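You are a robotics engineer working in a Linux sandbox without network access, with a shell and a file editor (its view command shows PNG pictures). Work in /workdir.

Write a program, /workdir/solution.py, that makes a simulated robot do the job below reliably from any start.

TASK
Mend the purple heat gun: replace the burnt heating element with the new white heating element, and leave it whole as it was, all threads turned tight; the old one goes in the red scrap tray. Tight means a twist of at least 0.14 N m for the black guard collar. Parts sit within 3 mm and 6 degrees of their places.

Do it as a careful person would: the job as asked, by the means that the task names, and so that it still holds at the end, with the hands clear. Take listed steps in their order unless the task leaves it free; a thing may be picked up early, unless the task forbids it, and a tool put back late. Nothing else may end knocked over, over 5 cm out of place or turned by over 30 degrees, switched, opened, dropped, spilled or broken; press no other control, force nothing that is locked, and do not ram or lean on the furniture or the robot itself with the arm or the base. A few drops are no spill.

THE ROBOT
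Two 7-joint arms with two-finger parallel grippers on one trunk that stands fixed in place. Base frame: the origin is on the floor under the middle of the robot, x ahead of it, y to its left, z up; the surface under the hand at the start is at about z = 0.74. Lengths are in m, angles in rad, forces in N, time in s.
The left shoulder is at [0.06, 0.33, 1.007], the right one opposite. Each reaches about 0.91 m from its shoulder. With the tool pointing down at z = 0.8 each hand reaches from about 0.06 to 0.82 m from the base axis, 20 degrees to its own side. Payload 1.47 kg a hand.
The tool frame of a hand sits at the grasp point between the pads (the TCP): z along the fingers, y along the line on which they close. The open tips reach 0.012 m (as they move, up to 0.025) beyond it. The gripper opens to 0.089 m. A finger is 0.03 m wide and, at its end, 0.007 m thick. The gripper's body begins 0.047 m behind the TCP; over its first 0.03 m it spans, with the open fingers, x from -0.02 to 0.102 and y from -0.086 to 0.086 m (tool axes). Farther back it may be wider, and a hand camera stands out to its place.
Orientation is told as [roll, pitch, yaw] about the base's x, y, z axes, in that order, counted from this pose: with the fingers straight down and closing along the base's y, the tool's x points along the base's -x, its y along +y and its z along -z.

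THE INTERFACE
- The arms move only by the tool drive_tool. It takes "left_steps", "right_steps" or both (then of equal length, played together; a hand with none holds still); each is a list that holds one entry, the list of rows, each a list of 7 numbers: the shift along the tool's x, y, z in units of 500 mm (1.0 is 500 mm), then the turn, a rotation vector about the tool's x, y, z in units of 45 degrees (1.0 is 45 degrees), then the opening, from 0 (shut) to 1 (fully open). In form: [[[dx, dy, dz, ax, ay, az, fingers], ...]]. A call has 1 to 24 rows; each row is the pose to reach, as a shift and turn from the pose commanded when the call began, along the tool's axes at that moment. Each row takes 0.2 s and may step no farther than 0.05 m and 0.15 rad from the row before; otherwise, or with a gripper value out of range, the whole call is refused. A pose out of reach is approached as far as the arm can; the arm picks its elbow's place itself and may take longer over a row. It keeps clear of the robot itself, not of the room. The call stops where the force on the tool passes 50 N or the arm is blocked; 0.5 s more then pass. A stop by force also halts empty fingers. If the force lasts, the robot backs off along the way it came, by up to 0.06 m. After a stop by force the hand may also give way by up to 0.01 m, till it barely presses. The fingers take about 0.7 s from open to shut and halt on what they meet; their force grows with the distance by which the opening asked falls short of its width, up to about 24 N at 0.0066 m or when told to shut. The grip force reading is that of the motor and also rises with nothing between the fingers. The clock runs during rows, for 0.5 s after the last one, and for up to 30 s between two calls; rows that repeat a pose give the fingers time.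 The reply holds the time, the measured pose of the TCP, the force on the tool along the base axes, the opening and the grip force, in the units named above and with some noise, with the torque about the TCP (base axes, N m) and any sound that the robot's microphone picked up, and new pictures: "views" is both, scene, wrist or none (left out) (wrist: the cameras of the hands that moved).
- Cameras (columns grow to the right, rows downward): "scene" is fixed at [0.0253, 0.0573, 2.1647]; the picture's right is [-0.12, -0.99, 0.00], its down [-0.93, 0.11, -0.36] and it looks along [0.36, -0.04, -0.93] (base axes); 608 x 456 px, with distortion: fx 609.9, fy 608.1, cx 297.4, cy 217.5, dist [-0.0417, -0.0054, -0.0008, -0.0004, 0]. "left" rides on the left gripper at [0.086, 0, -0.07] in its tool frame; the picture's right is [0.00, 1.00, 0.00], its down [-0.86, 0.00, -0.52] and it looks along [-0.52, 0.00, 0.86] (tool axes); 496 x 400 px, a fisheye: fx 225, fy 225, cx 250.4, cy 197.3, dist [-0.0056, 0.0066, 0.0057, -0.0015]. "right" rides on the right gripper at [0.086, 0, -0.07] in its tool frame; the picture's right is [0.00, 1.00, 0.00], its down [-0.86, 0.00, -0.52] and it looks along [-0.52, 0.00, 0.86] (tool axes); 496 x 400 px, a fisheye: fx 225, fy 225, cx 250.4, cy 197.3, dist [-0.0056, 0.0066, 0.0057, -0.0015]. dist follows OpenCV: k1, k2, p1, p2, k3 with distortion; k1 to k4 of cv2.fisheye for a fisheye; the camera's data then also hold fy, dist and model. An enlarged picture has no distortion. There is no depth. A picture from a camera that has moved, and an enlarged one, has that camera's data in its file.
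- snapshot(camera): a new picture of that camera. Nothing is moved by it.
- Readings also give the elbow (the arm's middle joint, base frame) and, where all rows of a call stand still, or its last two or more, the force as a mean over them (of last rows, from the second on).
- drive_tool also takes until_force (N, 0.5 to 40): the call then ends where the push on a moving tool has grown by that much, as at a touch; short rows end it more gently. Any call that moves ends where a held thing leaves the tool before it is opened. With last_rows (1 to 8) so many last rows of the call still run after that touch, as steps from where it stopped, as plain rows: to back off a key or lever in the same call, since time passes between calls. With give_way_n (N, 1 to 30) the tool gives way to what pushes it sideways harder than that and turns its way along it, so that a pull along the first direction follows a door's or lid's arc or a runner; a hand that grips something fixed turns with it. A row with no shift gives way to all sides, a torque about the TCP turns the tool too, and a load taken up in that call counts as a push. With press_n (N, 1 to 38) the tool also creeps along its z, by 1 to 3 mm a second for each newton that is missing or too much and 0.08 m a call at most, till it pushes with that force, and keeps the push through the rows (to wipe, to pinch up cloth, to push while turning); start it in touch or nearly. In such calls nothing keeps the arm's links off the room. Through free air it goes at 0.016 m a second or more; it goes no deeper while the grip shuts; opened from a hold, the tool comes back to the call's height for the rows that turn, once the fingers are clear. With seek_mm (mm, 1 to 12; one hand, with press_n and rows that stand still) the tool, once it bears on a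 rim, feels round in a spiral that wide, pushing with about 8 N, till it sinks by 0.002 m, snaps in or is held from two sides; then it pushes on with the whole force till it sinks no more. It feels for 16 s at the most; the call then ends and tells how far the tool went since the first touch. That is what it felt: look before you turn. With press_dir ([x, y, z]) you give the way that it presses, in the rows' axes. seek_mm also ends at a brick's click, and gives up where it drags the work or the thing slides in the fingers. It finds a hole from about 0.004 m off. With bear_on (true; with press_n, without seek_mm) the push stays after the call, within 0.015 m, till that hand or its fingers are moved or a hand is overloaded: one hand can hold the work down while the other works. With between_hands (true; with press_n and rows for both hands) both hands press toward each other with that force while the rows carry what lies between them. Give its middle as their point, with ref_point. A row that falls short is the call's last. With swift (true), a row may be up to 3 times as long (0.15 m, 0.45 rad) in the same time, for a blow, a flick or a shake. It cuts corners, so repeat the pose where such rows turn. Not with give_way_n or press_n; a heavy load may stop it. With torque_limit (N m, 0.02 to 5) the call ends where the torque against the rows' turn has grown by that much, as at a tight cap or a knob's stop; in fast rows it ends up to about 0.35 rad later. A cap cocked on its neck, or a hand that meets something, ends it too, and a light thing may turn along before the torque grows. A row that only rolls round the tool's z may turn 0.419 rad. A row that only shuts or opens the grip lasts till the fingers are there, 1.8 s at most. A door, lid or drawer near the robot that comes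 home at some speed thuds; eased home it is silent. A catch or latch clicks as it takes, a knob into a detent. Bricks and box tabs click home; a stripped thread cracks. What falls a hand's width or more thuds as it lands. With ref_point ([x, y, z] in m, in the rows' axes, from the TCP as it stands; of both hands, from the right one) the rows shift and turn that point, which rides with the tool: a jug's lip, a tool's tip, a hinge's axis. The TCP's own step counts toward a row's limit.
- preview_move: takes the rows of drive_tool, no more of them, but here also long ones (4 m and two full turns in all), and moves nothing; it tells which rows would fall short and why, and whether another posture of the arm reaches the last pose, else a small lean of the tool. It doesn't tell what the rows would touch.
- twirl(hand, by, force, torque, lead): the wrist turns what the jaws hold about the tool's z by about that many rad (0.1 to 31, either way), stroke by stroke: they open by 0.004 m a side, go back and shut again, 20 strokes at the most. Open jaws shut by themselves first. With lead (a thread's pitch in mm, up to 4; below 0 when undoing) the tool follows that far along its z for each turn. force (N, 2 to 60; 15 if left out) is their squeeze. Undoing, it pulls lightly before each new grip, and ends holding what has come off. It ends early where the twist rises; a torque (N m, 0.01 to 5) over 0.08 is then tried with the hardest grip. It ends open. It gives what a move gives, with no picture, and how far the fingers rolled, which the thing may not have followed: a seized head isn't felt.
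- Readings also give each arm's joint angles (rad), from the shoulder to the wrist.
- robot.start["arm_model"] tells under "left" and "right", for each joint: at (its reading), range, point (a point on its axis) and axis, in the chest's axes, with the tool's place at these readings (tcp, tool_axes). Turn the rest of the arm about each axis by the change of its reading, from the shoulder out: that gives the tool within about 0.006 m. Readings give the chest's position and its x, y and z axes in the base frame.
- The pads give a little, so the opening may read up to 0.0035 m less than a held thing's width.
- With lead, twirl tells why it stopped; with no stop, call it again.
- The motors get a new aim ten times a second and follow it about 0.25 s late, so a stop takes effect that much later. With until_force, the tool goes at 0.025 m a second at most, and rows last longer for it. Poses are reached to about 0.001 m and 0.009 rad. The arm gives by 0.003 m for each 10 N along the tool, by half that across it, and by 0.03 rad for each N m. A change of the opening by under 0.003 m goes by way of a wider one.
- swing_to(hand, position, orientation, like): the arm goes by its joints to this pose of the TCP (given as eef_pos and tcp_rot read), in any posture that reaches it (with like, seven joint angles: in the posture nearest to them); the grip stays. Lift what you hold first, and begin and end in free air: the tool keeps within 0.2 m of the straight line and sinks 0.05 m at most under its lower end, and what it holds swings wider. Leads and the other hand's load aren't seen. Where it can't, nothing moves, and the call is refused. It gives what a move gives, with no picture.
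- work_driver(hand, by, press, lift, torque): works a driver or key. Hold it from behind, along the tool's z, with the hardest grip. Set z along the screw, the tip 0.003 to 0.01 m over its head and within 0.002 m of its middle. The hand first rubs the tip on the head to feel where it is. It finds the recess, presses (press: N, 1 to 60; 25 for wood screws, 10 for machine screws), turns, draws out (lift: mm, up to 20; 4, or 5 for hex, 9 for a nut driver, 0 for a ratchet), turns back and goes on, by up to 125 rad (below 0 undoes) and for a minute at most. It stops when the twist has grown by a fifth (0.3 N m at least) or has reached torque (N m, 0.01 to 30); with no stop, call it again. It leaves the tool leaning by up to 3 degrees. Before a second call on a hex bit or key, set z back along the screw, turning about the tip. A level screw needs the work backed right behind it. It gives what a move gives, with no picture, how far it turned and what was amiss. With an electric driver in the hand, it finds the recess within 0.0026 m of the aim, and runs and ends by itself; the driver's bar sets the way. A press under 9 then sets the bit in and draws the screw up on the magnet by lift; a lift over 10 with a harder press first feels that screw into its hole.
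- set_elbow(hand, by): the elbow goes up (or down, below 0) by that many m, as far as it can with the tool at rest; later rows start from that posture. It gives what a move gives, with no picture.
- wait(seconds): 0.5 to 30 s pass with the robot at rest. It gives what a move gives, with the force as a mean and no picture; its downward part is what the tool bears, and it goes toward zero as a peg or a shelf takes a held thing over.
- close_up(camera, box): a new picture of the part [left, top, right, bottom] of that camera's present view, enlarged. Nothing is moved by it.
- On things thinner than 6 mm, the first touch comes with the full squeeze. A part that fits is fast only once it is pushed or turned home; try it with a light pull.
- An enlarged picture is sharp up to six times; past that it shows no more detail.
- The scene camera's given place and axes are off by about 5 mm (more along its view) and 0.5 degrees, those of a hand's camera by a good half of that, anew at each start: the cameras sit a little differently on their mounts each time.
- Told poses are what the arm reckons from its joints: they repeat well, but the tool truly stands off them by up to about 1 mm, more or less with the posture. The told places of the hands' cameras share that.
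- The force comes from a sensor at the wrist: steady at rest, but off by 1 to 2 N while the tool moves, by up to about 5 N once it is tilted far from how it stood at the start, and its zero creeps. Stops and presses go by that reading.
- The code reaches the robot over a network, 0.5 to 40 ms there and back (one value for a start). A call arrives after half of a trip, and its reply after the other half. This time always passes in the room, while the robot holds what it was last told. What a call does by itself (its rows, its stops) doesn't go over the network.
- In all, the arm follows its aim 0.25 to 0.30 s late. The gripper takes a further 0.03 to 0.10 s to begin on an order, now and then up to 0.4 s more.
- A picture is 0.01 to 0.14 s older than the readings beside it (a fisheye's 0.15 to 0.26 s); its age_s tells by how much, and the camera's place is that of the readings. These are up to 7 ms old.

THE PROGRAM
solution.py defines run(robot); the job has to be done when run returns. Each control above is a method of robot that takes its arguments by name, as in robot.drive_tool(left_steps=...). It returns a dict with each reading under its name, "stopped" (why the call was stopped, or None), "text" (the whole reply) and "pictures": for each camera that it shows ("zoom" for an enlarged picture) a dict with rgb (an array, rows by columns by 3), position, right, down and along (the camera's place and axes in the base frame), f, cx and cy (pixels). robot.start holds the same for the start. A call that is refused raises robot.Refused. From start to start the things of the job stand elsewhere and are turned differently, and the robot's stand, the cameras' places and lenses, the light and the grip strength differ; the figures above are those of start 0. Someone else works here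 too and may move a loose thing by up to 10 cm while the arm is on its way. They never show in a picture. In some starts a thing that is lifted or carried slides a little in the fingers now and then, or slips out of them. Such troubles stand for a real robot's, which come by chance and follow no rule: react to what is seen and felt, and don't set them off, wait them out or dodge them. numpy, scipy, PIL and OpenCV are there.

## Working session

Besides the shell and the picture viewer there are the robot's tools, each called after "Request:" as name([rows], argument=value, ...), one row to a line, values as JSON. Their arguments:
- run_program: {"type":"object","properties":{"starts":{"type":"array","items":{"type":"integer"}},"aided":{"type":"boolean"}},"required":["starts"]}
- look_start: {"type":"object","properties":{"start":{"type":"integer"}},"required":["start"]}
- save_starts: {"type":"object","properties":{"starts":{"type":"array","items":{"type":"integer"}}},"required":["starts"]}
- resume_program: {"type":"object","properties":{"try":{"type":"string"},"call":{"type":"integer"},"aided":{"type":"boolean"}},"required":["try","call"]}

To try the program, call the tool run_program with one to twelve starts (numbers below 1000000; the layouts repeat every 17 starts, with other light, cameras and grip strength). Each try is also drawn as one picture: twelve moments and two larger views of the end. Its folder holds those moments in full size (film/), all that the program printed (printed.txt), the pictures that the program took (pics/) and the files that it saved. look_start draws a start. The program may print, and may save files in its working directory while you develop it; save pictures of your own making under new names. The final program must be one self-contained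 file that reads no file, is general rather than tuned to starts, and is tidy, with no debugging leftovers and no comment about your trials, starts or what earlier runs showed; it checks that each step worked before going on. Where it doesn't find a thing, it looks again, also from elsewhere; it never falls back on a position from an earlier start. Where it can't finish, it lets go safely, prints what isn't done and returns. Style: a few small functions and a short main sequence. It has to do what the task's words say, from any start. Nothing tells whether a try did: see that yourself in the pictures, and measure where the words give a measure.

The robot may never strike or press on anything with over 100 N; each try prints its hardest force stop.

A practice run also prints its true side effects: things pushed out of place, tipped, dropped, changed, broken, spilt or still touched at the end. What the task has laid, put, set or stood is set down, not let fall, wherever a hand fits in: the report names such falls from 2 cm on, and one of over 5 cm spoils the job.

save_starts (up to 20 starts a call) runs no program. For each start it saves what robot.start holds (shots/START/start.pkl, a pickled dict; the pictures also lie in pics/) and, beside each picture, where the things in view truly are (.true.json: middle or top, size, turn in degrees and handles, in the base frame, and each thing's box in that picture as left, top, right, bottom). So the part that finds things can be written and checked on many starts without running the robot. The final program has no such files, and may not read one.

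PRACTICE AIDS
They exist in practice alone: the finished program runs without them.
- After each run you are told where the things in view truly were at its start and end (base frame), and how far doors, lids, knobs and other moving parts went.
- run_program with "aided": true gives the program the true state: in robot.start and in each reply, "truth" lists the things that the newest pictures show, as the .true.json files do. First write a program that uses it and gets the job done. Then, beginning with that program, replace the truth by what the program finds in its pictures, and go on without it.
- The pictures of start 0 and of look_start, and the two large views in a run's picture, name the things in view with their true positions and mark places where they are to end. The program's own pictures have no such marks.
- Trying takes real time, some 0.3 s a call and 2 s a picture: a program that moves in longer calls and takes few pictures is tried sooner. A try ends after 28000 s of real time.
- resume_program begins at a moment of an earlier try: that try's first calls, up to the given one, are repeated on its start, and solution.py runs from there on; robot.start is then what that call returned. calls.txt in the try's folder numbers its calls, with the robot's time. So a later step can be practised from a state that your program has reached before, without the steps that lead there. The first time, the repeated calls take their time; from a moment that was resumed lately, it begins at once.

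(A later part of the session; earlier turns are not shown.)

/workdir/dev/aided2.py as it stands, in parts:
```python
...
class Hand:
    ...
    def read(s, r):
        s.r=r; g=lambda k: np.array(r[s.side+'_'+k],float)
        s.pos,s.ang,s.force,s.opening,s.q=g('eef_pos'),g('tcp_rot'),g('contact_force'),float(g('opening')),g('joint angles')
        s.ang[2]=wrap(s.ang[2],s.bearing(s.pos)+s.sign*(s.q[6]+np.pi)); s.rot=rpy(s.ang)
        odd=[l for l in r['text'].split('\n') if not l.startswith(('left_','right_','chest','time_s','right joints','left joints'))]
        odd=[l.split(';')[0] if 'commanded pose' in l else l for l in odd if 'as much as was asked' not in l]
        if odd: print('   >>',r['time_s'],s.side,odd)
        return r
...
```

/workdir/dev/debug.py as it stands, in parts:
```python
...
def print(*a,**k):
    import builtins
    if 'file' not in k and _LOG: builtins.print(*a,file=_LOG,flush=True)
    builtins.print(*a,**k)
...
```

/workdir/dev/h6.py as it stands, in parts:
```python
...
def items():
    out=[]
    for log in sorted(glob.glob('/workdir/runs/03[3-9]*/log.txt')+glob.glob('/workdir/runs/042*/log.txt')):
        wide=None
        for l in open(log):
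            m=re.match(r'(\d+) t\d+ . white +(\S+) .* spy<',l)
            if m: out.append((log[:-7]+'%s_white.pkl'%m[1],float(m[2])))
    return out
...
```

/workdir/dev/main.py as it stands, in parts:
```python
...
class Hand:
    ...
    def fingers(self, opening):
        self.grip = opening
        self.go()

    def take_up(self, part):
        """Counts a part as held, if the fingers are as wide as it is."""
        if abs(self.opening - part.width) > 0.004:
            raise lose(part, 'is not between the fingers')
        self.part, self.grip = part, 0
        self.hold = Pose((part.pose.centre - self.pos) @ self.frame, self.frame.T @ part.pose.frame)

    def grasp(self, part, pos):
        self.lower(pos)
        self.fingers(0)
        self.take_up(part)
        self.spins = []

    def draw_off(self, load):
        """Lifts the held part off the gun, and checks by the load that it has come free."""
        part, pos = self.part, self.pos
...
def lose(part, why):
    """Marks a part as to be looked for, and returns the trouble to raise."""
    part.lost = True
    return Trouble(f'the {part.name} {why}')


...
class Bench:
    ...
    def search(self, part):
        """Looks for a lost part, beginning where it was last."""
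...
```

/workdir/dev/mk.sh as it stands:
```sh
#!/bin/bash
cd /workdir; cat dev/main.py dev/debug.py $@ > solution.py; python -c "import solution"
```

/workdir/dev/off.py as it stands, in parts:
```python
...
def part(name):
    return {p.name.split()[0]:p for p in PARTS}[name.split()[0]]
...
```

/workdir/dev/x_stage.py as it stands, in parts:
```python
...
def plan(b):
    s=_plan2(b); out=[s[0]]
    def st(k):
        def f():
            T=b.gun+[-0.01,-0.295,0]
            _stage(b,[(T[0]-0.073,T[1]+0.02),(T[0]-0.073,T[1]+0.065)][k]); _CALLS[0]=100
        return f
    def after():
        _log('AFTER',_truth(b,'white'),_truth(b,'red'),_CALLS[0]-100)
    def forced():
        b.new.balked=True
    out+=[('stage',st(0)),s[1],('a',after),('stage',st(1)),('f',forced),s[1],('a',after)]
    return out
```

View /workdir/runs/044_start2/film.png

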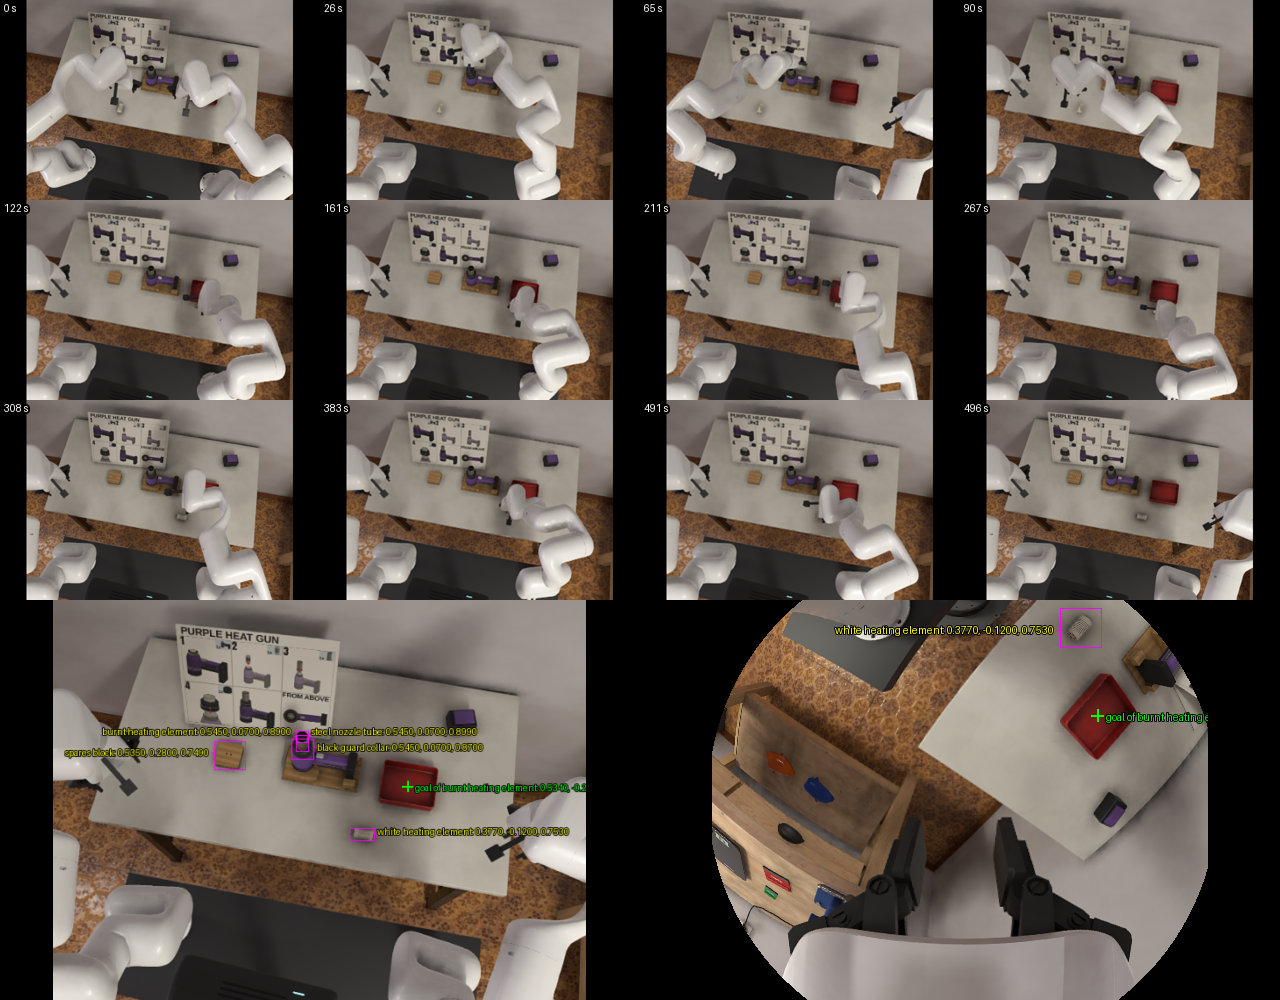

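```bash
cd /workdir; grep -h -o "grasp.*room -[0-9.]* clutter [0-9]*" -r runs/03[3-9]*/log.txt runs/04*/log.txt | awk '$0 !~ /0\.9[0-9]*\] \[/' | head -5; for f in runs/02*/log.txt runs/03*/log.txt runs/04*/log.txt; do grep -H "grasp.*room" $f; done | python -c "
import sys,re
rows=[]
for l in sys.stdin:
    m=re.search(r'\[([-\d.]+), ([-\d.]+), ([-\d.]+)\].*room ([-\d.]+)',l)
    if m and float(m[3])<0.8: rows.append((float(m[4]),l.strip()[:170]))
rows.sort(); print(len(rows))
for r in rows[:25]: print(r[1])
"
```

```text
grasp r white element [0.375, -0.0911, 0.7716] [-0.27 -0.   -1.03] open 0.0252 load -0.4 room -0.0075 clutter 75
grasp r white element [0.4273, -0.0427, 0.7704] [-0.    0.01 -4.62] open 0.0 load 0.3 room -0.0054 clutter 550
grasp r white element [0.3747, -0.1681, 0.7713] [0.   0.01 0.14] open 0.026 load -0.1 room -0.0101 clutter 1067
grasp r white element [0.4378, -0.0956, 0.7706] [ 0.    0.   -1.23] open 0.026 load -0.2 room -0.0068 clutter 1134
grasp r white element [0.506, -0.1485, 0.7716] [ 0.28 -0.   -1.57] open 0.0279 load -2.8 room -0.0111 clutter 1862
614
runs/026_start12/log.txt:   grasp r burnt element [0.5135, -0.3222, 0.7729] [ 0.29 -0.01 -0.98] open 0.0364 load -0.8 room -0.0297 clutter 2725
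runs/026_start12/log.txt:   grasp r burnt element [0.3756, -0.1054, 0.7697] [-0.29  0.   -1.48] open 0.0256 load -0.2 room -0.0196 clutter 0
runs/044_start2/log.txt:   grasp r white element [0.4545, -0.1962, 0.7716] [ 0.28  0.   -1.56] open 0.0363 load 0.1 room -0.0126 clutter 1996
runs/044_start14/log.txt:   grasp r white element [0.506, -0.1485, 0.7716] [ 0.28 -0.   -1.57] open 0.0279 load -2.8 room -0.0111 clutter 1862
runs/035_start106/log.txt:   grasp r white element [0.3747, -0.1681, 0.7713] [0.   0.01 0.14] open 0.026 load -0.1 room -0.0101 clutter 1067
runs/033_start89/log.txt:   grasp r white element [0.375, -0.0911, 0.7716] [-0.27 -0.   -1.03] open 0.0252 load -0.4 room -0.0075 clutter 75
runs/035_start107/log.txt:   grasp r white element [0.4378, -0.0956, 0.7706] [ 0.    0.   -1.23] open 0.026 load -0.2 room -0.0068 clutter 1134
runs/022_start39/log.txt:   grasp r white element [0.435, -0.0971, 0.771] [ 0.    0.   -1.22] open 0.026 load -0.6 room -0.0055 clutter 1057
runs/035_start103/log.txt:   grasp r white element [0.4273, -0.0427, 0.7704] [-0.    0.01 -4.62] open 0.0 load 0.3 room -0.0054 clutter 550
runs/026_start35/log.txt:   grasp r white element [0.428, -0.0402, 0.7703] [ 0.    0.   -4.61] open 0.0256 load -0.0 room -0.0015 clutter 411
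runs/029_start35/log.txt:   grasp r white element [0.428, -0.0401, 0.7701] [-0.   -0.   -4.61] open 0.0256 load 0.4 room -0.0014 clutter 623
runs/022_start35/log.txt:   grasp r white element [0.4282, -0.0402, 0.7702] [ 0.   -0.   -4.61] open 0.026 load 0.4 room -0.0004 clutter 384
runs/037_start119/log.txt:   grasp r white element [0.4247, -0.1125, 0.7701] [ 0.    0.   -1.57] open 0.0255 load -0.5 room 0.0003 clutter 0
runs/037_start123/log.txt:   grasp r white element [0.3745, -0.1657, 0.7711] [ 0.   -0.    0.15] open 0.026 load -0.9 room 0.0004 clutter 691
runs/031_start73/log.txt:   grasp r white element [0.4332, -0.0954, 0.7703] [ 0.    0.   -1.23] open 0.026 load 0.1 room 0.0008 clutter 1077
runs/033_start90/log.txt:   grasp r white element [0.4352, -0.0947, 0.7705] [ 0.   -0.   -1.23] open 0.026 load 0.2 room 0.0013 clutter 1234
runs/035_start102/log.txt:   grasp r white element [0.5245, 0.0217, 0.7716] [ 0.28  0.   -5.14] open 0.026 load 0.7 room 0.0017 clutter 380
runs/037_start120/log.txt:   grasp r white element [0.4297, -0.0415, 0.7703] [ 0.    0.   -4.61] open 0.0255 load -0.0 room 0.0017 clutter 537
runs/030_start57/log.txt:   grasp l white element [0.5505, 0.112, 0.7712] [-0.   -0.    0.27] open 0.0368 load 0.2 room 0.0031 clutter 728
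runs/032_start74/log.txt:   grasp l white element [0.5566, 0.1144, 0.7712] [0.01 0.   0.29] open 0.0368 load -1.0 room 0.0034 clutter 868
runs/037_start119/log.txt:   grasp r tube [0.4884, -0.158, 0.7755] [-0.    0.   -4.74] open 0.0323 load -0.7 room 0.0034 clutter 950
runs/031_start64/log.txt:   grasp l white element [0.6075, 0.2102, 0.7709] [-0.    0.    4.48] open 0.0259 load -0.4 room 0.0039 clutter 690
runs/035_start108/log.txt:   grasp l white element [0.5438, 0.1107, 0.7711] [0.01 0.   0.27] open 0.026 load -0.2 room 0.0039 clutter 740
runs/034_start91/log.txt:   grasp l white element [0.5435, 0.1106, 0.7711] [-0.01  0.    0.28] open 0.0258 load -0.2 room 0.0040 clutter 767
runs/037_start115/log.txt:   grasp l white element [0.6074, 0.2092, 0.7711] [-0.    0.    4.48] open 0.026 load 0.2 room 0.0043 clutter 552
```

```bash
cd /workdir; for f in runs/02*/log.txt runs/03*/log.txt runs/04*/log.txt; do grep -H "grasp.*open" $f; done | python -c "
import sys,re,collections,numpy as np
D=collections.defaultdict(list)
for l in sys.stdin:
    m=re.search(r'grasp . (\w+).*\[([-\d.]+), ([-\d.]+), ([-\d.]+)\].*open ([-\d.]+)',l)
    if m: D[m[1],float(m[4])>0.85].append((float(m[5]),l.split('/')[1]))
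for k,v in D.items():
    v.sort(); o=np.array([a for a,_ in v]); print(k,len(v),np.percentile(o,[0,2,10,50,90,98,100]).round(4)); print('   ',v[-8:])
"
```

```text
('white', False) 381 [0.     0.0252 0.0255 0.0256 0.026  0.0442 0.0445]
    [(0.0444, '021_start33'), (0.0444, '021_start33'), (0.0444, '021_start33'), (0.0444, '021_start33'), (0.0444, '021_start33'), (0.0445, '021_start23'), (0.0445, '021_start23'), (0.0445, '021_start30')]
('tube', True) 130 [0.0315 0.0318 0.032  0.0325 0.0329 0.0329 0.0329]
    [(0.0329, '031_start69'), (0.0329, '032_start76'), (0.0329, '033_start80'), (0.0329, '033_start80'), (0.0329, '035_start111'), (0.0329, '037_start114'), (0.0329, '042_start144'), (0.0329, '042_start148')]
('burnt', True) 128 [0.0258 0.0258 0.0259 0.026  0.0261 0.0261 0.0261]
    [(0.0261, '034_start97'), (0.0261, '035_start112'), (0.0261, '035_start113'), (0.0261, '039_start129'), (0.0261, '039_start130'), (0.0261, '039_start131'), (0.0261, '042_start138'), (0.0261, '042_start139')]
('tube', False) 140 [0.0314 0.0315 0.0316 0.0324 0.0328 0.0329 0.0329]
    [(0.0328, '042_start145'), (0.0328, '042_start147'), (0.0329, '031_start67'), (0.0329, '032_start65'), (0.0329, '033_start80'), (0.0329, '037_start121'), (0.0329, '039_start135'), (0.0329, '042_start144')]
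('collar', False) 116 [0.     0.0503 0.0504 0.0514 0.0521 0.0522 0.0536]
    [(0.0521, '037_start123'), (0.0521, '039_start131'), (0.0521, '039_start132'), (0.0521, '039_start141'), (0.0521, '042_start149'), (0.0522, '031_start69'), (0.0522, '042_start148'), (0.0536, '042_start147')]
('white', True) 11 [0.0259 0.0259 0.026  0.026  0.0264 0.0265 0.0265]
    [(0.026, '029_start14'), (0.026, '033_start80'), (0.026, '033_start90'), (0.026, '037_start114'), (0.026, '038_start120'), (0.026, '039_start128'), (0.0264, '022_start35'), (0.0265, '022_start23')]
('burnt', False) 4 [0.0252 0.0252 0.0253 0.0256 0.0332 0.0358 0.0364]
    [(0.0252, '026_start12'), (0.0256, '026_start12'), (0.0256, '026_start12'), (0.0364, '026_start12')]
('collar', True) 3 [0.0548 0.0549 0.0552 0.0567 0.0573 0.0575 0.0575]
    [(0.0548, '040_start136'), (0.0567, '040_start136'), (0.0575, '040_start136')]
```

```bash
cd /workdir; python - <<'P'
s=open('dev/main.py').read()
s=s.replace("""        self.fingers(0)
        self.take_up(part)
        self.spins = []
""","""        self.fingers(0)
        if part.pinned and self.opening > part.width + 0.0012:
            raise lose(part, 'is not alone between the fingers')
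        self.take_up(part)
        self.spins = []
""")
open('dev/main.py','w').write(s)
s=open('dev/x_stage.py').read()
s=s.replace("out+=[('stage',st(0)),s[1],('a',after),('stage',st(1)),('f',forced),s[1],('a',after)]","out+=[('stage',st(0)),s[1],('a',after),('stage',st(1)),s[1],('a',after),('stage',st(2)),s[1],('a',after)]")
s=s.replace("(T[0]-0.073,T[1]+0.065)]","(T[0]-0.073,T[1]+0.065),(b.gun[0]-0.056,b.gun[1]-0.08)]")
open('dev/x_stage.py','w').write(s)
P
dev/mk.sh dev/x_stage.py; grep -n "stand\|cradle" runs/043_start151/printed.txt | head
```

```text
(no output)
```

View /workdir/runs/044_start14/film.png

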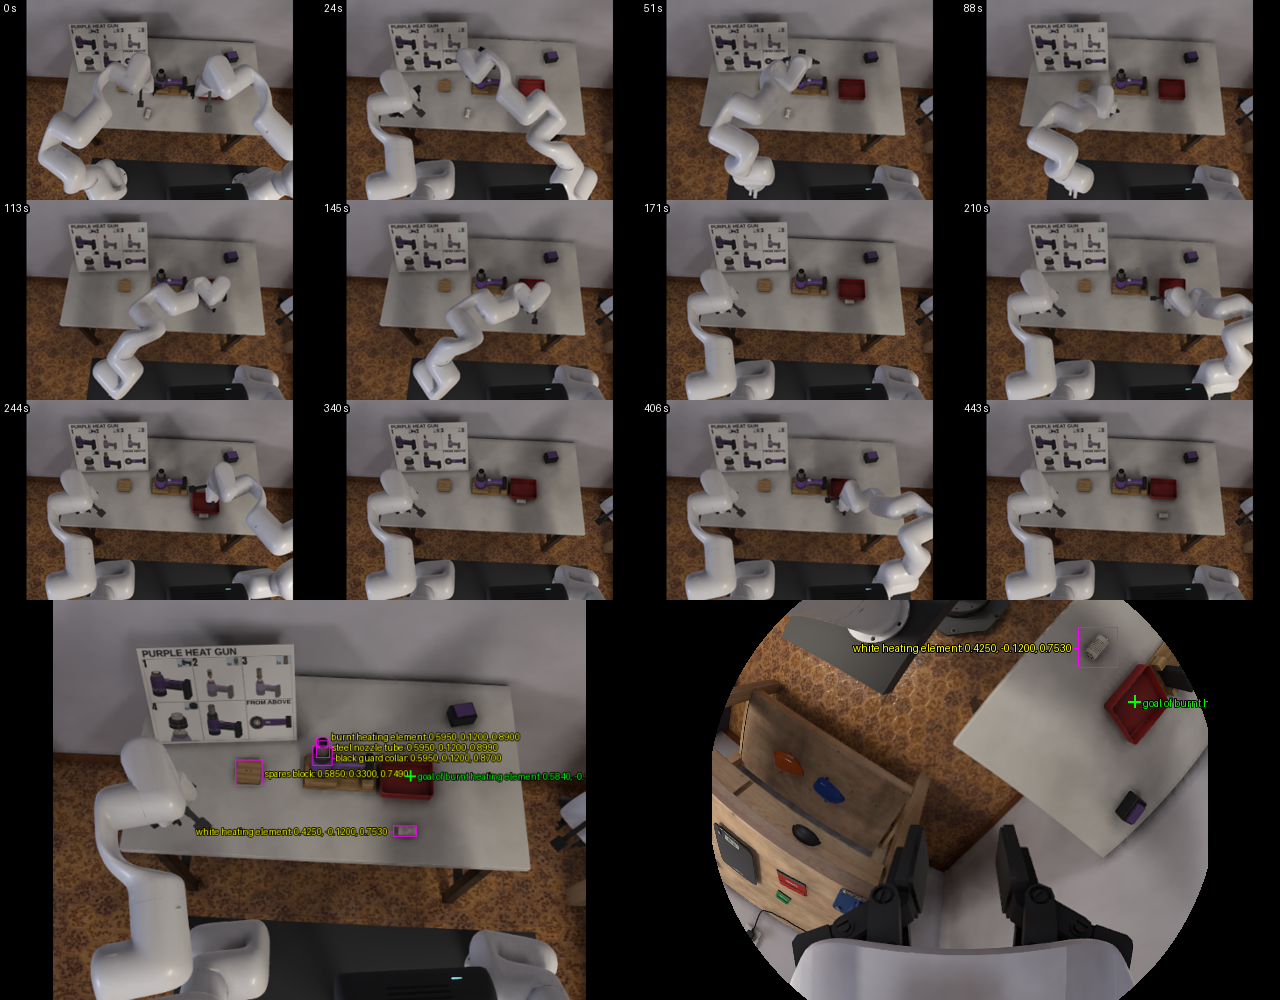

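```bash
cd /workdir; sed -i 's/b.gun\[0\]-0.056/b.gun[0]-0.06/' dev/x_stage.py; dev/mk.sh dev/x_stage.py
```

```text
(no output)
```

Request:
run_program(starts=[14,8], aided=true)

```text
start 14: the program ran to its end; ended at 734 s after 326 calls; force stops 0; side effects: none; picture: runs/045_start14/film.png
truly, at the start (base frame, m): steel nozzle tube middle [0.595, 0.12, 0.899], turned -90.0 degrees; white heating element middle [0.423, 0.183, 0.753], turned -102.0 degrees; black guard collar middle [0.595, 0.12, 0.87], turned -90.0 degrees; burnt heating element middle [0.595, 0.12, 0.89], turned -90.0 degrees; red scrap tray top [0.585, -0.175, 0.744], turned -90.0 degrees; purple heat gun middle [0.595, 0.063, 0.81], turned -90.0 degrees; spares block middle [0.585, 0.33, 0.749], turned -90.0 degrees; red scrap tray middle [0.585, -0.175, 0.757], turned -90.0 degrees
truly, at the end (base frame, m): steel nozzle tube middle [0.594, 0.12, 0.899], turned -90.0 degrees; white heating element middle [0.424, -0.119, 0.753], turned 0.0 degrees; black guard collar middle [0.595, 0.12, 0.87], turned -90.0 degrees; burnt heating element middle [0.595, 0.12, 0.89], turned -90.0 degrees; red scrap tray top [0.581, -0.174, 0.744], turned -89.0 degrees; spares block middle [0.585, 0.33, 0.749], turned -90.0 degrees
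TROUBLE ('the white element is not alone between the fingers',) lose<grasp<close_in<pick<lay_out call 112
Trouble: the white element is not alone between the fingers
TROUBLE ('something is in the way of the right hand',) lower<grasp<close_in<pick<lay_out call 111
Trouble: something is in the way of the right hand

start 8: the program ran to its end; ended at 761 s after 332 calls; force stops 0; side effects: none; picture: runs/045_start8/film.png
truly, at the start (base frame, m): steel nozzle tube middle [0.595, 0.02, 0.899], turned -90.0 degrees; white heating element middle [0.449, 0.008, 0.753], turned 141.0 degrees; black guard collar middle [0.595, 0.02, 0.87], turned -90.0 degrees; burnt heating element middle [0.595, 0.02, 0.89], turned -90.0 degrees; red scrap tray top [0.585, -0.275, 0.744], turned -90.0 degrees; purple heat gun middle [0.595, -0.037, 0.81], turned -90.0 degrees; red scrap tray middle [0.585, -0.275, 0.757], turned -90.0 degrees; spares block middle [0.585, 0.23, 0.749], turned -90.0 degrees
truly, at the end (base frame, m): steel nozzle tube middle [0.595, 0.02, 0.899], turned -90.0 degrees; white heating element middle [0.427, -0.12, 0.753], turned -180.0 degrees; black guard collar middle [0.595, 0.02, 0.87], turned -90.0 degrees; burnt heating element middle [0.595, 0.02, 0.89], turned -90.0 degrees; red scrap tray top [0.584, -0.276, 0.744], turned -90.0 degrees
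TROUBLE ('the white element is not alone between the fingers',) lose<grasp<close_in<pick<lay_out call 112
Trouble: the white element is not alone between the fingers
TROUBLE ('something is in the way of the right hand',) lower<grasp<close_in<pick<lay_out call 111
Trouble: something is in the way of the right hand
```

```bash
cd /workdir; for s in 14 8; do echo ---- $s; grep -E "STAGED|AFTER|TROUBLE|grasp|pull_clear<" runs/045_start$s/log.txt | grep -v "^0" | cut -c1-200; done
```

```text
---- 14
   grasp l white element [0.4112, 0.1852, 0.7703] [ 0.   -0.    2.94] open 0.026 load -0.1 room 0.0200 clutter 7
STAGED [('white heating element', [0.512, -0.157, 0.753], 0.0)] []
TROUBLE ('the white element is not alone between the fingers',) lose<grasp<close_in<pick<lay_out call 112
   grasp r white element [0.5115, -0.1489, 0.7708] [ 0.    0.   -1.57] open 0.0283 load -0.6 room -0.0141 clutter 1891
   travel r [ 0.499 -0.157  0.816] [ 0.    0.   -0.01] 10s [-0.   0.3  0.4  2.2 -0.1  0.7 -2.7] pull_clear<pick<lay_out
   travel r [ 0.508 -0.157  1.025] [ 0.    0.   -0.23] 5s [-0.   0.   0.4  1.9 -0.   1.3 -2.5] search<pull_clear<pick<lay_out
   grasp r white element [0.4613, -0.1687, 0.7716] [ 0.28 -0.   -1.57] open 0.026 load -0.0 room 0.0200 clutter 221
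   grasp r white element [0.4302, -0.1326, 0.7716] [-0.28  0.   -1.57] open 0.0256 load -0.1 room 0.0200 clutter 221
AFTER [('white heating element', [0.424, -0.12, 0.753], 0.0)] [('red scrap tray', [0.584, -0.175, 0.757], -90.0)] 80
   grasp r white element [0.424, -0.147, 0.768] [ 0.    0.96 -1.57] open 0.0256 load 0.8 room 0.0200 clutter 221
STAGED [('white heating element', [0.51, -0.109, 0.753], 0.0)] []
TROUBLE ('something is in the way of the right hand',) lower<grasp<close_in<pick<lay_out call 111
   grasp r white element [0.505, -0.1217, 0.7716] [ 0.27  0.   -1.56] open 0.0364 load -0.0 room -0.0017 clutter 1081
   travel r [ 0.48  -0.109  0.816] [0.   0.   0.01] 10s [ 0.2  0.3  0.3  2.2 -0.1  0.7 -2.6] pull_clear<pick<lay_out
   travel r [ 0.489 -0.109  1.025] [ 0.    0.   -0.12] 5s [ 0.2  0.   0.3  1.9 -0.   1.3 -2.5] search<pull_clear<pick<lay_out
   grasp r white element [0.4511, -0.1218, 0.7716] [ 0.29 -0.   -1.55] open 0.026 load -0.4 room 0.0200 clutter 0
AFTER [('white heating element', [0.425, -0.12, 0.753], 0.0)] [('red scrap tray', [0.581, -0.174, 0.757], -89.0)] 55
   grasp r white element [0.4243, -0.1467, 0.768] [-0.    0.96 -1.57] open 0.0256 load 0.1 room 0.0200 clutter 0
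STAGED [('white heating element', [0.529, 0.041, 0.753], 0.0)] []
   grasp r white element [0.5239, 0.0485, 0.7716] [ 0.28 -0.01 -1.58] open 0.0256 load -0.7 room -0.0318 clutter 1582
AFTER [('white heating element', [0.424, -0.119, 0.753], 0.0)] [('red scrap tray', [0.581, -0.174, 0.757], -89.0)] 33
---- 8
   grasp r white element [0.4543, 0.0162, 0.7706] [0.   0.   0.89] open 0.026 load 0.2 room 0.0200 clutter 0
STAGED [('white heating element', [0.512, -0.254, 0.753], 0.0)] []
TROUBLE ('the white element is not alone between the fingers',) lose<grasp<close_in<pick<lay_out call 112
   grasp r white element [0.5098, -0.2456, 0.7703] [ 0.   -0.01 -1.56] open 0.0281 load -1.3 room -0.0180 clutter 1780
   travel r [ 0.495 -0.255  0.816] [ 0.    0.   -0.02] 10s [ 0.1  0.2  0.1  2.3 -0.   0.7 -2.9] pull_clear<pick<lay_out
   travel r [ 0.504 -0.255  1.025] [ 0.    0.   -0.43] 6s [ 0.1 -0.1  0.1  2.   0.   1.3 -2.6] search<pull_clear<pick<lay_out
   grasp r white element [0.472, -0.1712, 0.7709] [-0.01 -0.   -4.85] open 0.0252 load -0.5 room 0.0200 clutter 383
AFTER [('white heating element', [0.428, -0.119, 0.753], 180.0)] [('red scrap tray', [0.581, -0.275, 0.757], -90.0)] 65
   grasp r white element [0.4254, -0.1302, 0.7706] [ 0.   -0.   -1.57] open 0.0257 load -0.7 room 0.0200 clutter 383
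STAGED [('white heating element', [0.512, -0.209, 0.753], 180.0)] []
TROUBLE ('something is in the way of the right hand',) lower<grasp<close_in<pick<lay_out call 111
   grasp r white element [0.5052, -0.2137, 0.7716] [ 0.29 -0.   -1.57] open 0.0364 load -2.1 room -0.0014 clutter 1087
   travel r [ 0.497 -0.208  0.816] [0. 0. 0.] 10s [ 0.2  0.2  0.1  2.3 -0.   0.7 -2.8] pull_clear<pick<lay_out
   travel r [ 0.506 -0.208  1.025] [ 0.    0.   -0.33] 5s [ 0.1 -0.1  0.1  1.9  0.   1.3 -2.6] search<pull_clear<pick<lay_out
   grasp r white element [0.4701, -0.2077, 0.77] [ 0.    0.   -4.73] open 0.0252 load -1.0 room 0.0198 clutter 93
AFTER [('white heating element', [0.427, -0.12, 0.753], -180.0)] [('red scrap tray', [0.584, -0.276, 0.757], -90.0)] 55
   grasp r white element [0.425, -0.1314, 0.7705] [-0.    0.   -1.56] open 0.0257 load -0.8 room 0.0200 clutter 93
STAGED [('white heating element', [0.53, -0.059, 0.753], 180.0)] []
   grasp r white element [0.5232, -0.0501, 0.7716] [ 0.27  0.   -1.57] open 0.026 load -1.9 room -0.0429 clutter 1668
AFTER [('white heating element', [0.427, -0.12, 0.753], -180.0)] [('red scrap tray', [0.584, -0.276, 0.757], -90.0)] 29
```

```bash
cd /workdir; cp dev/main.py dev/main_v16.py; cp dev/main.py solution.py; python -c "import solution"; python -m pyflakes solution.py 2>/dev/null; awk 'length>100' solution.py | wc -l; wc -l solution.py
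```

```text
0
1158 solution.py
```

Request:
run_program(starts=[162,163,164,165,166,167,168,169,170,171,172,173])

```text
start 162: the program ran to its end; ended at 652 s after 305 calls; force stops 0; side effects: none; picture: runs/046_start162/film.png
truly, at the start (base frame, m): steel nozzle tube middle [0.495, 0.07, 0.899], turned -90.0 degrees; white heating element middle [0.517, 0.187, 0.753], turned -107.0 degrees; black guard collar middle [0.495, 0.07, 0.87], turned -90.0 degrees; burnt heating element middle [0.495, 0.07, 0.89], turned -90.0 degrees; red scrap tray top [0.485, -0.225, 0.744], turned -90.0 degrees; purple heat gun middle [0.495, 0.013, 0.81], turned -90.0 degrees; red scrap tray middle [0.485, -0.225, 0.757], turned -90.0 degrees; spares block middle [0.485, 0.28, 0.749], turned -90.0 degrees
truly, at the end (base frame, m): steel nozzle tube middle [0.495, 0.071, 0.899], turned -83.0 degrees; white heating element middle [0.495, 0.071, 0.89], turned -90.0 degrees; black guard collar middle [0.495, 0.071, 0.87], turned 77.0 degrees; burnt heating element middle [0.488, -0.223, 0.757], turned -180.0 degrees; red scrap tray top [0.485, -0.225, 0.744], turned -90.0 degrees; spares block middle [0.485, 0.28, 0.749], turned -90.0 degrees; red scrap tray middle [0.485, -0.225, 0.757], turned -90.0 degrees

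start 163: the program ran to its end; ended at 618 s after 271 calls; force stops 0; side effects: none; picture: runs/046_start163/film.png
truly, at the start (base frame, m): steel nozzle tube middle [0.595, 0.07, 0.899], turned -90.0 degrees; white heating element middle [0.392, 0.207, 0.753], turned -27.0 degrees; black guard collar middle [0.595, 0.07, 0.87], turned -90.0 degrees; burnt heating element middle [0.595, 0.07, 0.89], turned -90.0 degrees; red scrap tray top [0.585, -0.225, 0.744], turned -90.0 degrees; purple heat gun middle [0.595, 0.013, 0.81], turned -90.0 degrees; spares block middle [0.585, 0.28, 0.749], turned -90.0 degrees
truly, at the end (base frame, m): steel nozzle tube middle [0.594, 0.07, 0.899], turned -91.0 degrees; white heating element middle [0.595, 0.07, 0.89], turned 91.0 degrees; black guard collar middle [0.595, 0.07, 0.87], turned 77.0 degrees; burnt heating element middle [0.585, -0.22, 0.757], turned -180.0 degrees; red scrap tray top [0.585, -0.225, 0.744], turned -90.0 degrees

start 164: the program ran to its end; ended at 666 s after 292 calls; force stops 0; side effects: none; picture: runs/046_start164/film.png
truly, at the start (base frame, m): steel nozzle tube middle [0.595, -0.08, 0.899], turned -90.0 degrees; white heating element middle [0.727, -0.121, 0.753], turned -52.0 degrees; black guard collar middle [0.595, -0.08, 0.87], turned -90.0 degrees; burnt heating element middle [0.595, -0.08, 0.89], turned -90.0 degrees; red scrap tray top [0.585, -0.375, 0.744], turned -90.0 degrees; spares block middle [0.585, 0.13, 0.749], turned -90.0 degrees; purple heat gun middle [0.595, -0.137, 0.81], turned -90.0 degrees
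truly, at the end (base frame, m): steel nozzle tube middle [0.595, -0.081, 0.899], turned -107.0 degrees; white heating element middle [0.595, -0.081, 0.89], turned 90.0 degrees; black guard collar middle [0.595, -0.081, 0.87], turned -117.0 degrees; burnt heating element middle [0.589, -0.371, 0.757], turned 180.0 degrees; red scrap tray top [0.585, -0.375, 0.744], turned -90.0 degrees; red scrap tray middle [0.585, -0.375, 0.757], turned -90.0 degrees

start 165: the program ran to its end; ended at 642 s after 290 calls; force stops 0; side effects: none; picture: runs/046_start165/film.png
truly, at the start (base frame, m): steel nozzle tube middle [0.545, -0.03, 0.899], turned -90.0 degrees; white heating element middle [0.537, 0.281, 0.753], turned -28.0 degrees; black guard collar middle [0.545, -0.03, 0.87], turned -90.0 degrees; burnt heating element middle [0.545, -0.03, 0.89], turned -90.0 degrees; red scrap tray top [0.535, -0.325, 0.744], turned -90.0 degrees; spares block middle [0.535, 0.18, 0.749], turned -90.0 degrees; purple heat gun middle [0.545, -0.087, 0.81], turned -90.0 degrees
truly, at the end (base frame, m): steel nozzle tube middle [0.545, -0.031, 0.899], turned -111.0 degrees; white heating element middle [0.546, -0.031, 0.89], turned 89.0 degrees; black guard collar middle [0.546, -0.031, 0.87], turned -127.0 degrees; burnt heating element middle [0.539, -0.321, 0.757], turned 180.0 degrees; red scrap tray top [0.535, -0.325, 0.744], turned -90.0 degrees; red scrap tray middle [0.535, -0.325, 0.757], turned -90.0 degrees

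start 166: the program ran to its end; ended at 642 s after 281 calls; force stops 0; side effects: none; picture: runs/046_start166/film.png
truly, at the start (base frame, m): steel nozzle tube middle [0.545, -0.03, 0.899], turned -90.0 degrees; white heating element middle [0.605, 0.202, 0.753], turned -14.0 degrees; black guard collar middle [0.545, -0.03, 0.87], turned -90.0 degrees; burnt heating element middle [0.545, -0.03, 0.89], turned -90.0 degrees; red scrap tray top [0.535, -0.325, 0.744], turned -90.0 degrees; purple heat gun middle [0.545, -0.087, 0.81], turned -90.0 degrees; red scrap tray middle [0.535, -0.325, 0.757], turned -90.0 degrees; spares block middle [0.535, 0.18, 0.749], turned -90.0 degrees
truly, at the end (base frame, m): steel nozzle tube middle [0.545, -0.031, 0.899], turned -111.0 degrees; white heating element middle [0.546, -0.031, 0.89], turned 89.0 degrees; black guard collar middle [0.546, -0.031, 0.87], turned -127.0 degrees; burnt heating element middle [0.54, -0.318, 0.757], turned 180.0 degrees; red scrap tray top [0.535, -0.325, 0.744], turned -90.0 degrees; red scrap tray middle [0.535, -0.325, 0.757], turned -90.0 degrees

start 167: the program ran to its end; ended at 623 s after 275 calls; force stops 0; side effects: none; picture: runs/046_start167/film.png
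truly, at the start (base frame, m): steel nozzle tube middle [0.595, 0.12, 0.899], turned -90.0 degrees; white heating element middle [0.423, 0.183, 0.753], turned -102.0 degrees; black guard collar middle [0.595, 0.12, 0.87], turned -90.0 degrees; burnt heating element middle [0.595, 0.12, 0.89], turned -90.0 degrees; red scrap tray top [0.585, -0.175, 0.744], turned -90.0 degrees; purple heat gun middle [0.595, 0.063, 0.81], turned -90.0 degrees
truly, at the end (base frame, m): steel nozzle tube middle [0.595, 0.119, 0.899], turned -96.0 degrees; white heating element middle [0.595, 0.119, 0.89], turned 90.0 degrees; black guard collar middle [0.595, 0.119, 0.87], turned 65.0 degrees; burnt heating element middle [0.59, -0.17, 0.757], turned -179.0 degrees; red scrap tray top [0.585, -0.175, 0.744], turned -90.0 degrees; spares block middle [0.585, 0.33, 0.749], turned -90.0 degrees

start 168: the program ran to its end; ended at 699 s after 313 calls; force stops 0; side effects: none; picture: runs/046_start168/film.png
truly, at the start (base frame, m): steel nozzle tube middle [0.545, 0.02, 0.899], turned -90.0 degrees; white heating element middle [0.423, 0.24, 0.753], turned -55.0 degrees; black guard collar middle [0.545, 0.02, 0.87], turned -90.0 degrees; burnt heating element middle [0.545, 0.02, 0.89], turned -90.0 degrees; red scrap tray top [0.535, -0.275, 0.744], turned -90.0 degrees; spares block middle [0.516, 0.239, 0.749], turned -61.0 degrees; purple heat gun middle [0.545, -0.036, 0.81], turned -90.0 degrees
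truly, at the end (base frame, m): steel nozzle tube middle [0.545, 0.02, 0.899], turned -83.0 degrees; white heating element middle [0.545, 0.02, 0.89], turned 90.0 degrees; black guard collar middle [0.545, 0.02, 0.87], turned 81.0 degrees; burnt heating element middle [0.536, -0.269, 0.757], turned -179.0 degrees; red scrap tray top [0.535, -0.275, 0.744], turned -90.0 degrees; red scrap tray middle [0.535, -0.275, 0.757], turned -90.0 degrees; spares block middle [0.516, 0.239, 0.749], turned -61.0 degrees

start 169: the program ran to its end; ended at 2478 s after 1254 calls; force stops 0; side effects: none; picture: runs/046_start169/film.png
truly, at the start (base frame, m): steel nozzle tube middle [0.645, -0.03, 0.899], turned -90.0 degrees; white heating element middle [0.592, 0.27, 0.753], turned -44.0 degrees; black guard collar middle [0.645, -0.03, 0.87], turned -90.0 degrees; burnt heating element middle [0.645, -0.03, 0.89], turned -90.0 degrees; red scrap tray top [0.635, -0.325, 0.744], turned -90.0 degrees; purple heat gun middle [0.645, -0.087, 0.81], turned -90.0 degrees; red scrap tray middle [0.635, -0.325, 0.757], turned -90.0 degrees; spares block middle [0.635, 0.18, 0.749], turned -90.0 degrees
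truly, at the end (base frame, m): steel nozzle tube middle [0.545, -0.238, 0.773], turned -94.0 degrees; white heating element middle [0.476, -0.15, 0.753], turned -180.0 degrees; black guard collar middle [0.475, 0.092, 0.755], turned -94.0 degrees; burnt heating element middle [0.635, -0.32, 0.757], turned -180.0 degrees; red scrap tray top [0.635, -0.325, 0.744], turned -90.0 degrees
Trouble: the white element does not come to lie handy
Trouble: the white element does not come to lie handy
Trouble: the white element does not come to lie handy
Trouble: the white element does not come to lie handy
Trouble: the white element does not come to lie handy
Trouble: the white element does not come to lie handy
Trouble: the white element does not come to lie handy
Trouble: the white element does not come to lie handy
Not done: plug in the white element; put the tube back; screw the collar on tight

start 170: the program ran to its end; ended at 631 s after 279 calls; force stops 0; side effects: none; picture: runs/046_start170/film.png
truly, at the start (base frame, m): steel nozzle tube middle [0.595, -0.08, 0.899], turned -90.0 degrees; white heating element middle [0.503, -0.054, 0.753], turned -177.0 degrees; black guard collar middle [0.595, -0.08, 0.87], turned -90.0 degrees; burnt heating element middle [0.595, -0.08, 0.89], turned -90.0 degrees; red scrap tray top [0.585, -0.375, 0.744], turned -90.0 degrees; red scrap tray middle [0.585, -0.375, 0.757], turned -90.0 degrees; purple heat gun middle [0.595, -0.136, 0.81], turned -90.0 degrees
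truly, at the end (base frame, m): steel nozzle tube middle [0.595, -0.081, 0.899], turned -103.0 degrees; white heating element middle [0.596, -0.081, 0.89], turned 91.0 degrees; black guard collar middle [0.596, -0.081, 0.87], turned -117.0 degrees; burnt heating element middle [0.585, -0.37, 0.757], turned -180.0 degrees; red scrap tray top [0.585, -0.375, 0.744], turned -90.0 degrees; red scrap tray middle [0.585, -0.375, 0.757], turned -90.0 degrees

start 171: the program ran to its end; ended at 657 s after 297 calls; force stops 0; side effects: none; picture: runs/046_start171/film.png
truly, at the start (base frame, m): steel nozzle tube middle [0.545, 0.02, 0.899], turned -90.0 degrees; white heating element middle [0.429, -0.053, 0.753], turned -174.0 degrees; black guard collar middle [0.545, 0.02, 0.87], turned -90.0 degrees; burnt heating element middle [0.545, 0.02, 0.89], turned -90.0 degrees; red scrap tray top [0.535, -0.275, 0.744], turned -90.0 degrees; red scrap tray middle [0.535, -0.275, 0.757], turned -90.0 degrees; purple heat gun middle [0.545, -0.037, 0.81], turned -90.0 degrees; spares block middle [0.535, 0.23, 0.749], turned -90.0 degrees
truly, at the end (base frame, m): steel nozzle tube middle [0.544, 0.02, 0.899], turned -82.0 degrees; white heating element middle [0.545, 0.019, 0.89], turned 91.0 degrees; black guard collar middle [0.545, 0.019, 0.87], turned 81.0 degrees; burnt heating element middle [0.54, -0.271, 0.757], turned 180.0 degrees; red scrap tray top [0.535, -0.275, 0.744], turned -90.0 degrees; red scrap tray middle [0.535, -0.275, 0.757], turned -90.0 degrees

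start 172: the program ran to its end; ended at 660 s after 302 calls; force stops 0; side effects: none; picture: runs/046_start172/film.png
truly, at the start (base frame, m): steel nozzle tube middle [0.545, 0.07, 0.899], turned -90.0 degrees; white heating element middle [0.359, 0.208, 0.753], turned 89.0 degrees; black guard collar middle [0.545, 0.07, 0.87], turned -90.0 degrees; burnt heating element middle [0.545, 0.07, 0.89], turned -90.0 degrees; red scrap tray top [0.535, -0.225, 0.744], turned -90.0 degrees; purple heat gun middle [0.545, 0.013, 0.81], turned -90.0 degrees; spares block middle [0.535, 0.28, 0.749], turned -90.0 degrees; heat gun leaflet middle [0.722, 0.225, 0.873], turned -87.0 degrees
truly, at the end (base frame, m): steel nozzle tube middle [0.545, 0.07, 0.899], turned -88.0 degrees; white heating element middle [0.545, 0.07, 0.89], turned 91.0 degrees; black guard collar middle [0.545, 0.07, 0.87], turned 77.0 degrees; burnt heating element middle [0.534, -0.221, 0.757], turned -176.0 degrees; red scrap tray top [0.535, -0.225, 0.744], turned -90.0 degrees; spares block middle [0.535, 0.28, 0.749], turned -90.0 degrees

start 173: the program ran to its end; ended at 682 s after 307 calls; force stops 0; side effects: none; picture: runs/046_start173/film.png
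truly, at the start (base frame, m): steel nozzle tube middle [0.645, 0.07, 0.899], turned -90.0 degrees; white heating element middle [0.53, 0.375, 0.753], turned 3.0 degrees; black guard collar middle [0.645, 0.07, 0.87], turned -90.0 degrees; burnt heating element middle [0.645, 0.07, 0.89], turned -90.0 degrees; red scrap tray top [0.635, -0.225, 0.744], turned -90.0 degrees; purple heat gun middle [0.645, 0.014, 0.81], turned -90.0 degrees
truly, at the end (base frame, m): steel nozzle tube middle [0.645, 0.07, 0.899], turned -93.0 degrees; white heating element middle [0.645, 0.069, 0.89], turned 91.0 degrees; black guard collar middle [0.645, 0.069, 0.87], turned 75.0 degrees; burnt heating element middle [0.636, -0.218, 0.757], turned -180.0 degrees; red scrap tray top [0.635, -0.225, 0.744], turned -90.0 degrees
```

View /workdir/runs/046_start169/film.png

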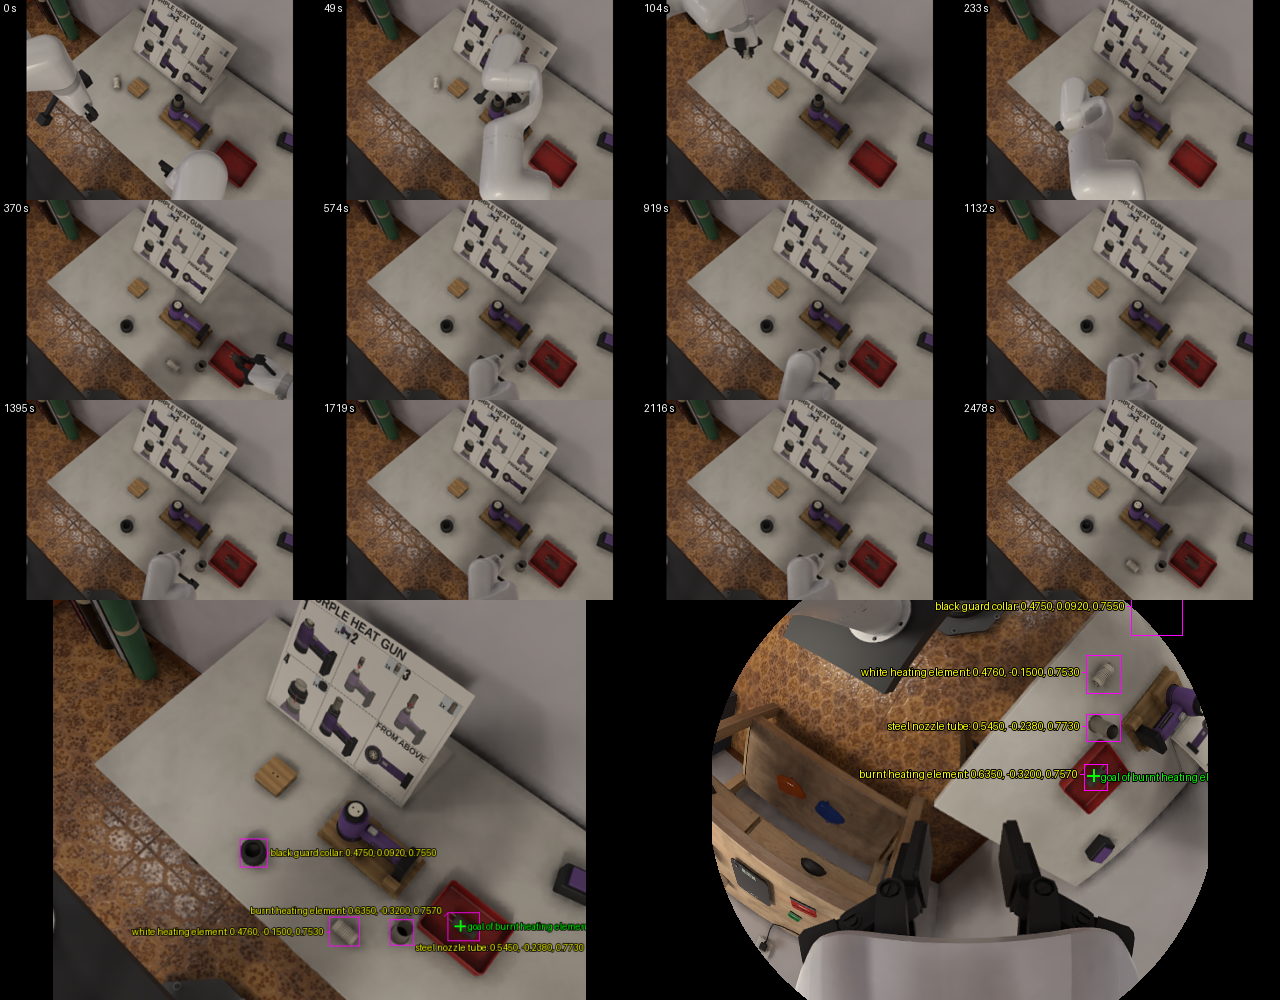

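```bash
cd /workdir; ls runs/046_start169 runs/046_start169/film; ls runs/046_start169/pics | head -80; head -5 runs/046_start169/calls.txt | cut -c1-300; grep -n "twirl" runs/046_start169/calls.txt | cut -c1-200
```

```text
runs/046_start169:
calls.txt
film
film.png
pics
printed.txt
solution.py

runs/046_start169/film:
00_0s.png
01_49s.png
02_104s.png
03_233s.png
04_370s.png
05_574s.png
06_919s.png
07_1132s.png
08_1395s.png
09_1719s.png
10_2116s.png
11_2478s.png
000_left.json
000_left.png
000_right.json
000_right.png
000_scene.json
000_scene.png
002_left.json
002_left.png
004_right.json
004_right.png
005_left.json
005_left.png
006_right.json
006_right.png
007_left.json
007_left.png
008_right.json
008_right.png
015_zoom.json
015_zoom.png
025_zoom.json
025_zoom.png
028_zoom.json
028_zoom.png
030_zoom.json
030_zoom.png
041_zoom.json
041_zoom.png
043_zoom.json
043_zoom.png
046_zoom.json
046_zoom.png
048_zoom.json
048_zoom.png
051_zoom.json
051_zoom.png
053_zoom.json
053_zoom.png
058_zoom.json
058_zoom.png
061_zoom.json
061_zoom.png
062_zoom.json
062_zoom.png
071_zoom.json
071_zoom.png
082_zoom.json
082_zoom.png
083_zoom.json
083_zoom.png
1002_zoom.json
1002_zoom.png
1003_zoom.json
1003_zoom.png
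1012_zoom.json
1012_zoom.png
1018_zoom.json
1018_zoom.png
1019_zoom.json
1019_zoom.png
1028_zoom.json
1028_zoom.png
1033_zoom.json
1033_zoom.png
1034_zoom.json
1034_zoom.png
103_zoom.json
103_zoom.png
1046_zoom.json
1046_zoom.png
1053_zoom.json
1053_zoom.png
1054_zoom.json
1054_zoom.png
1063_zoom.json
1063_zoom.png
1071_zoom.json
1071_zoom.png
1072_zoom.json
1072_zoom.png
1 1.0 s wait
2 1.1 s snapshot
3 2.1 s wait
4 2.1 s snapshot
5 2.1 s snapshot
88:88 219.4 s twirl
```

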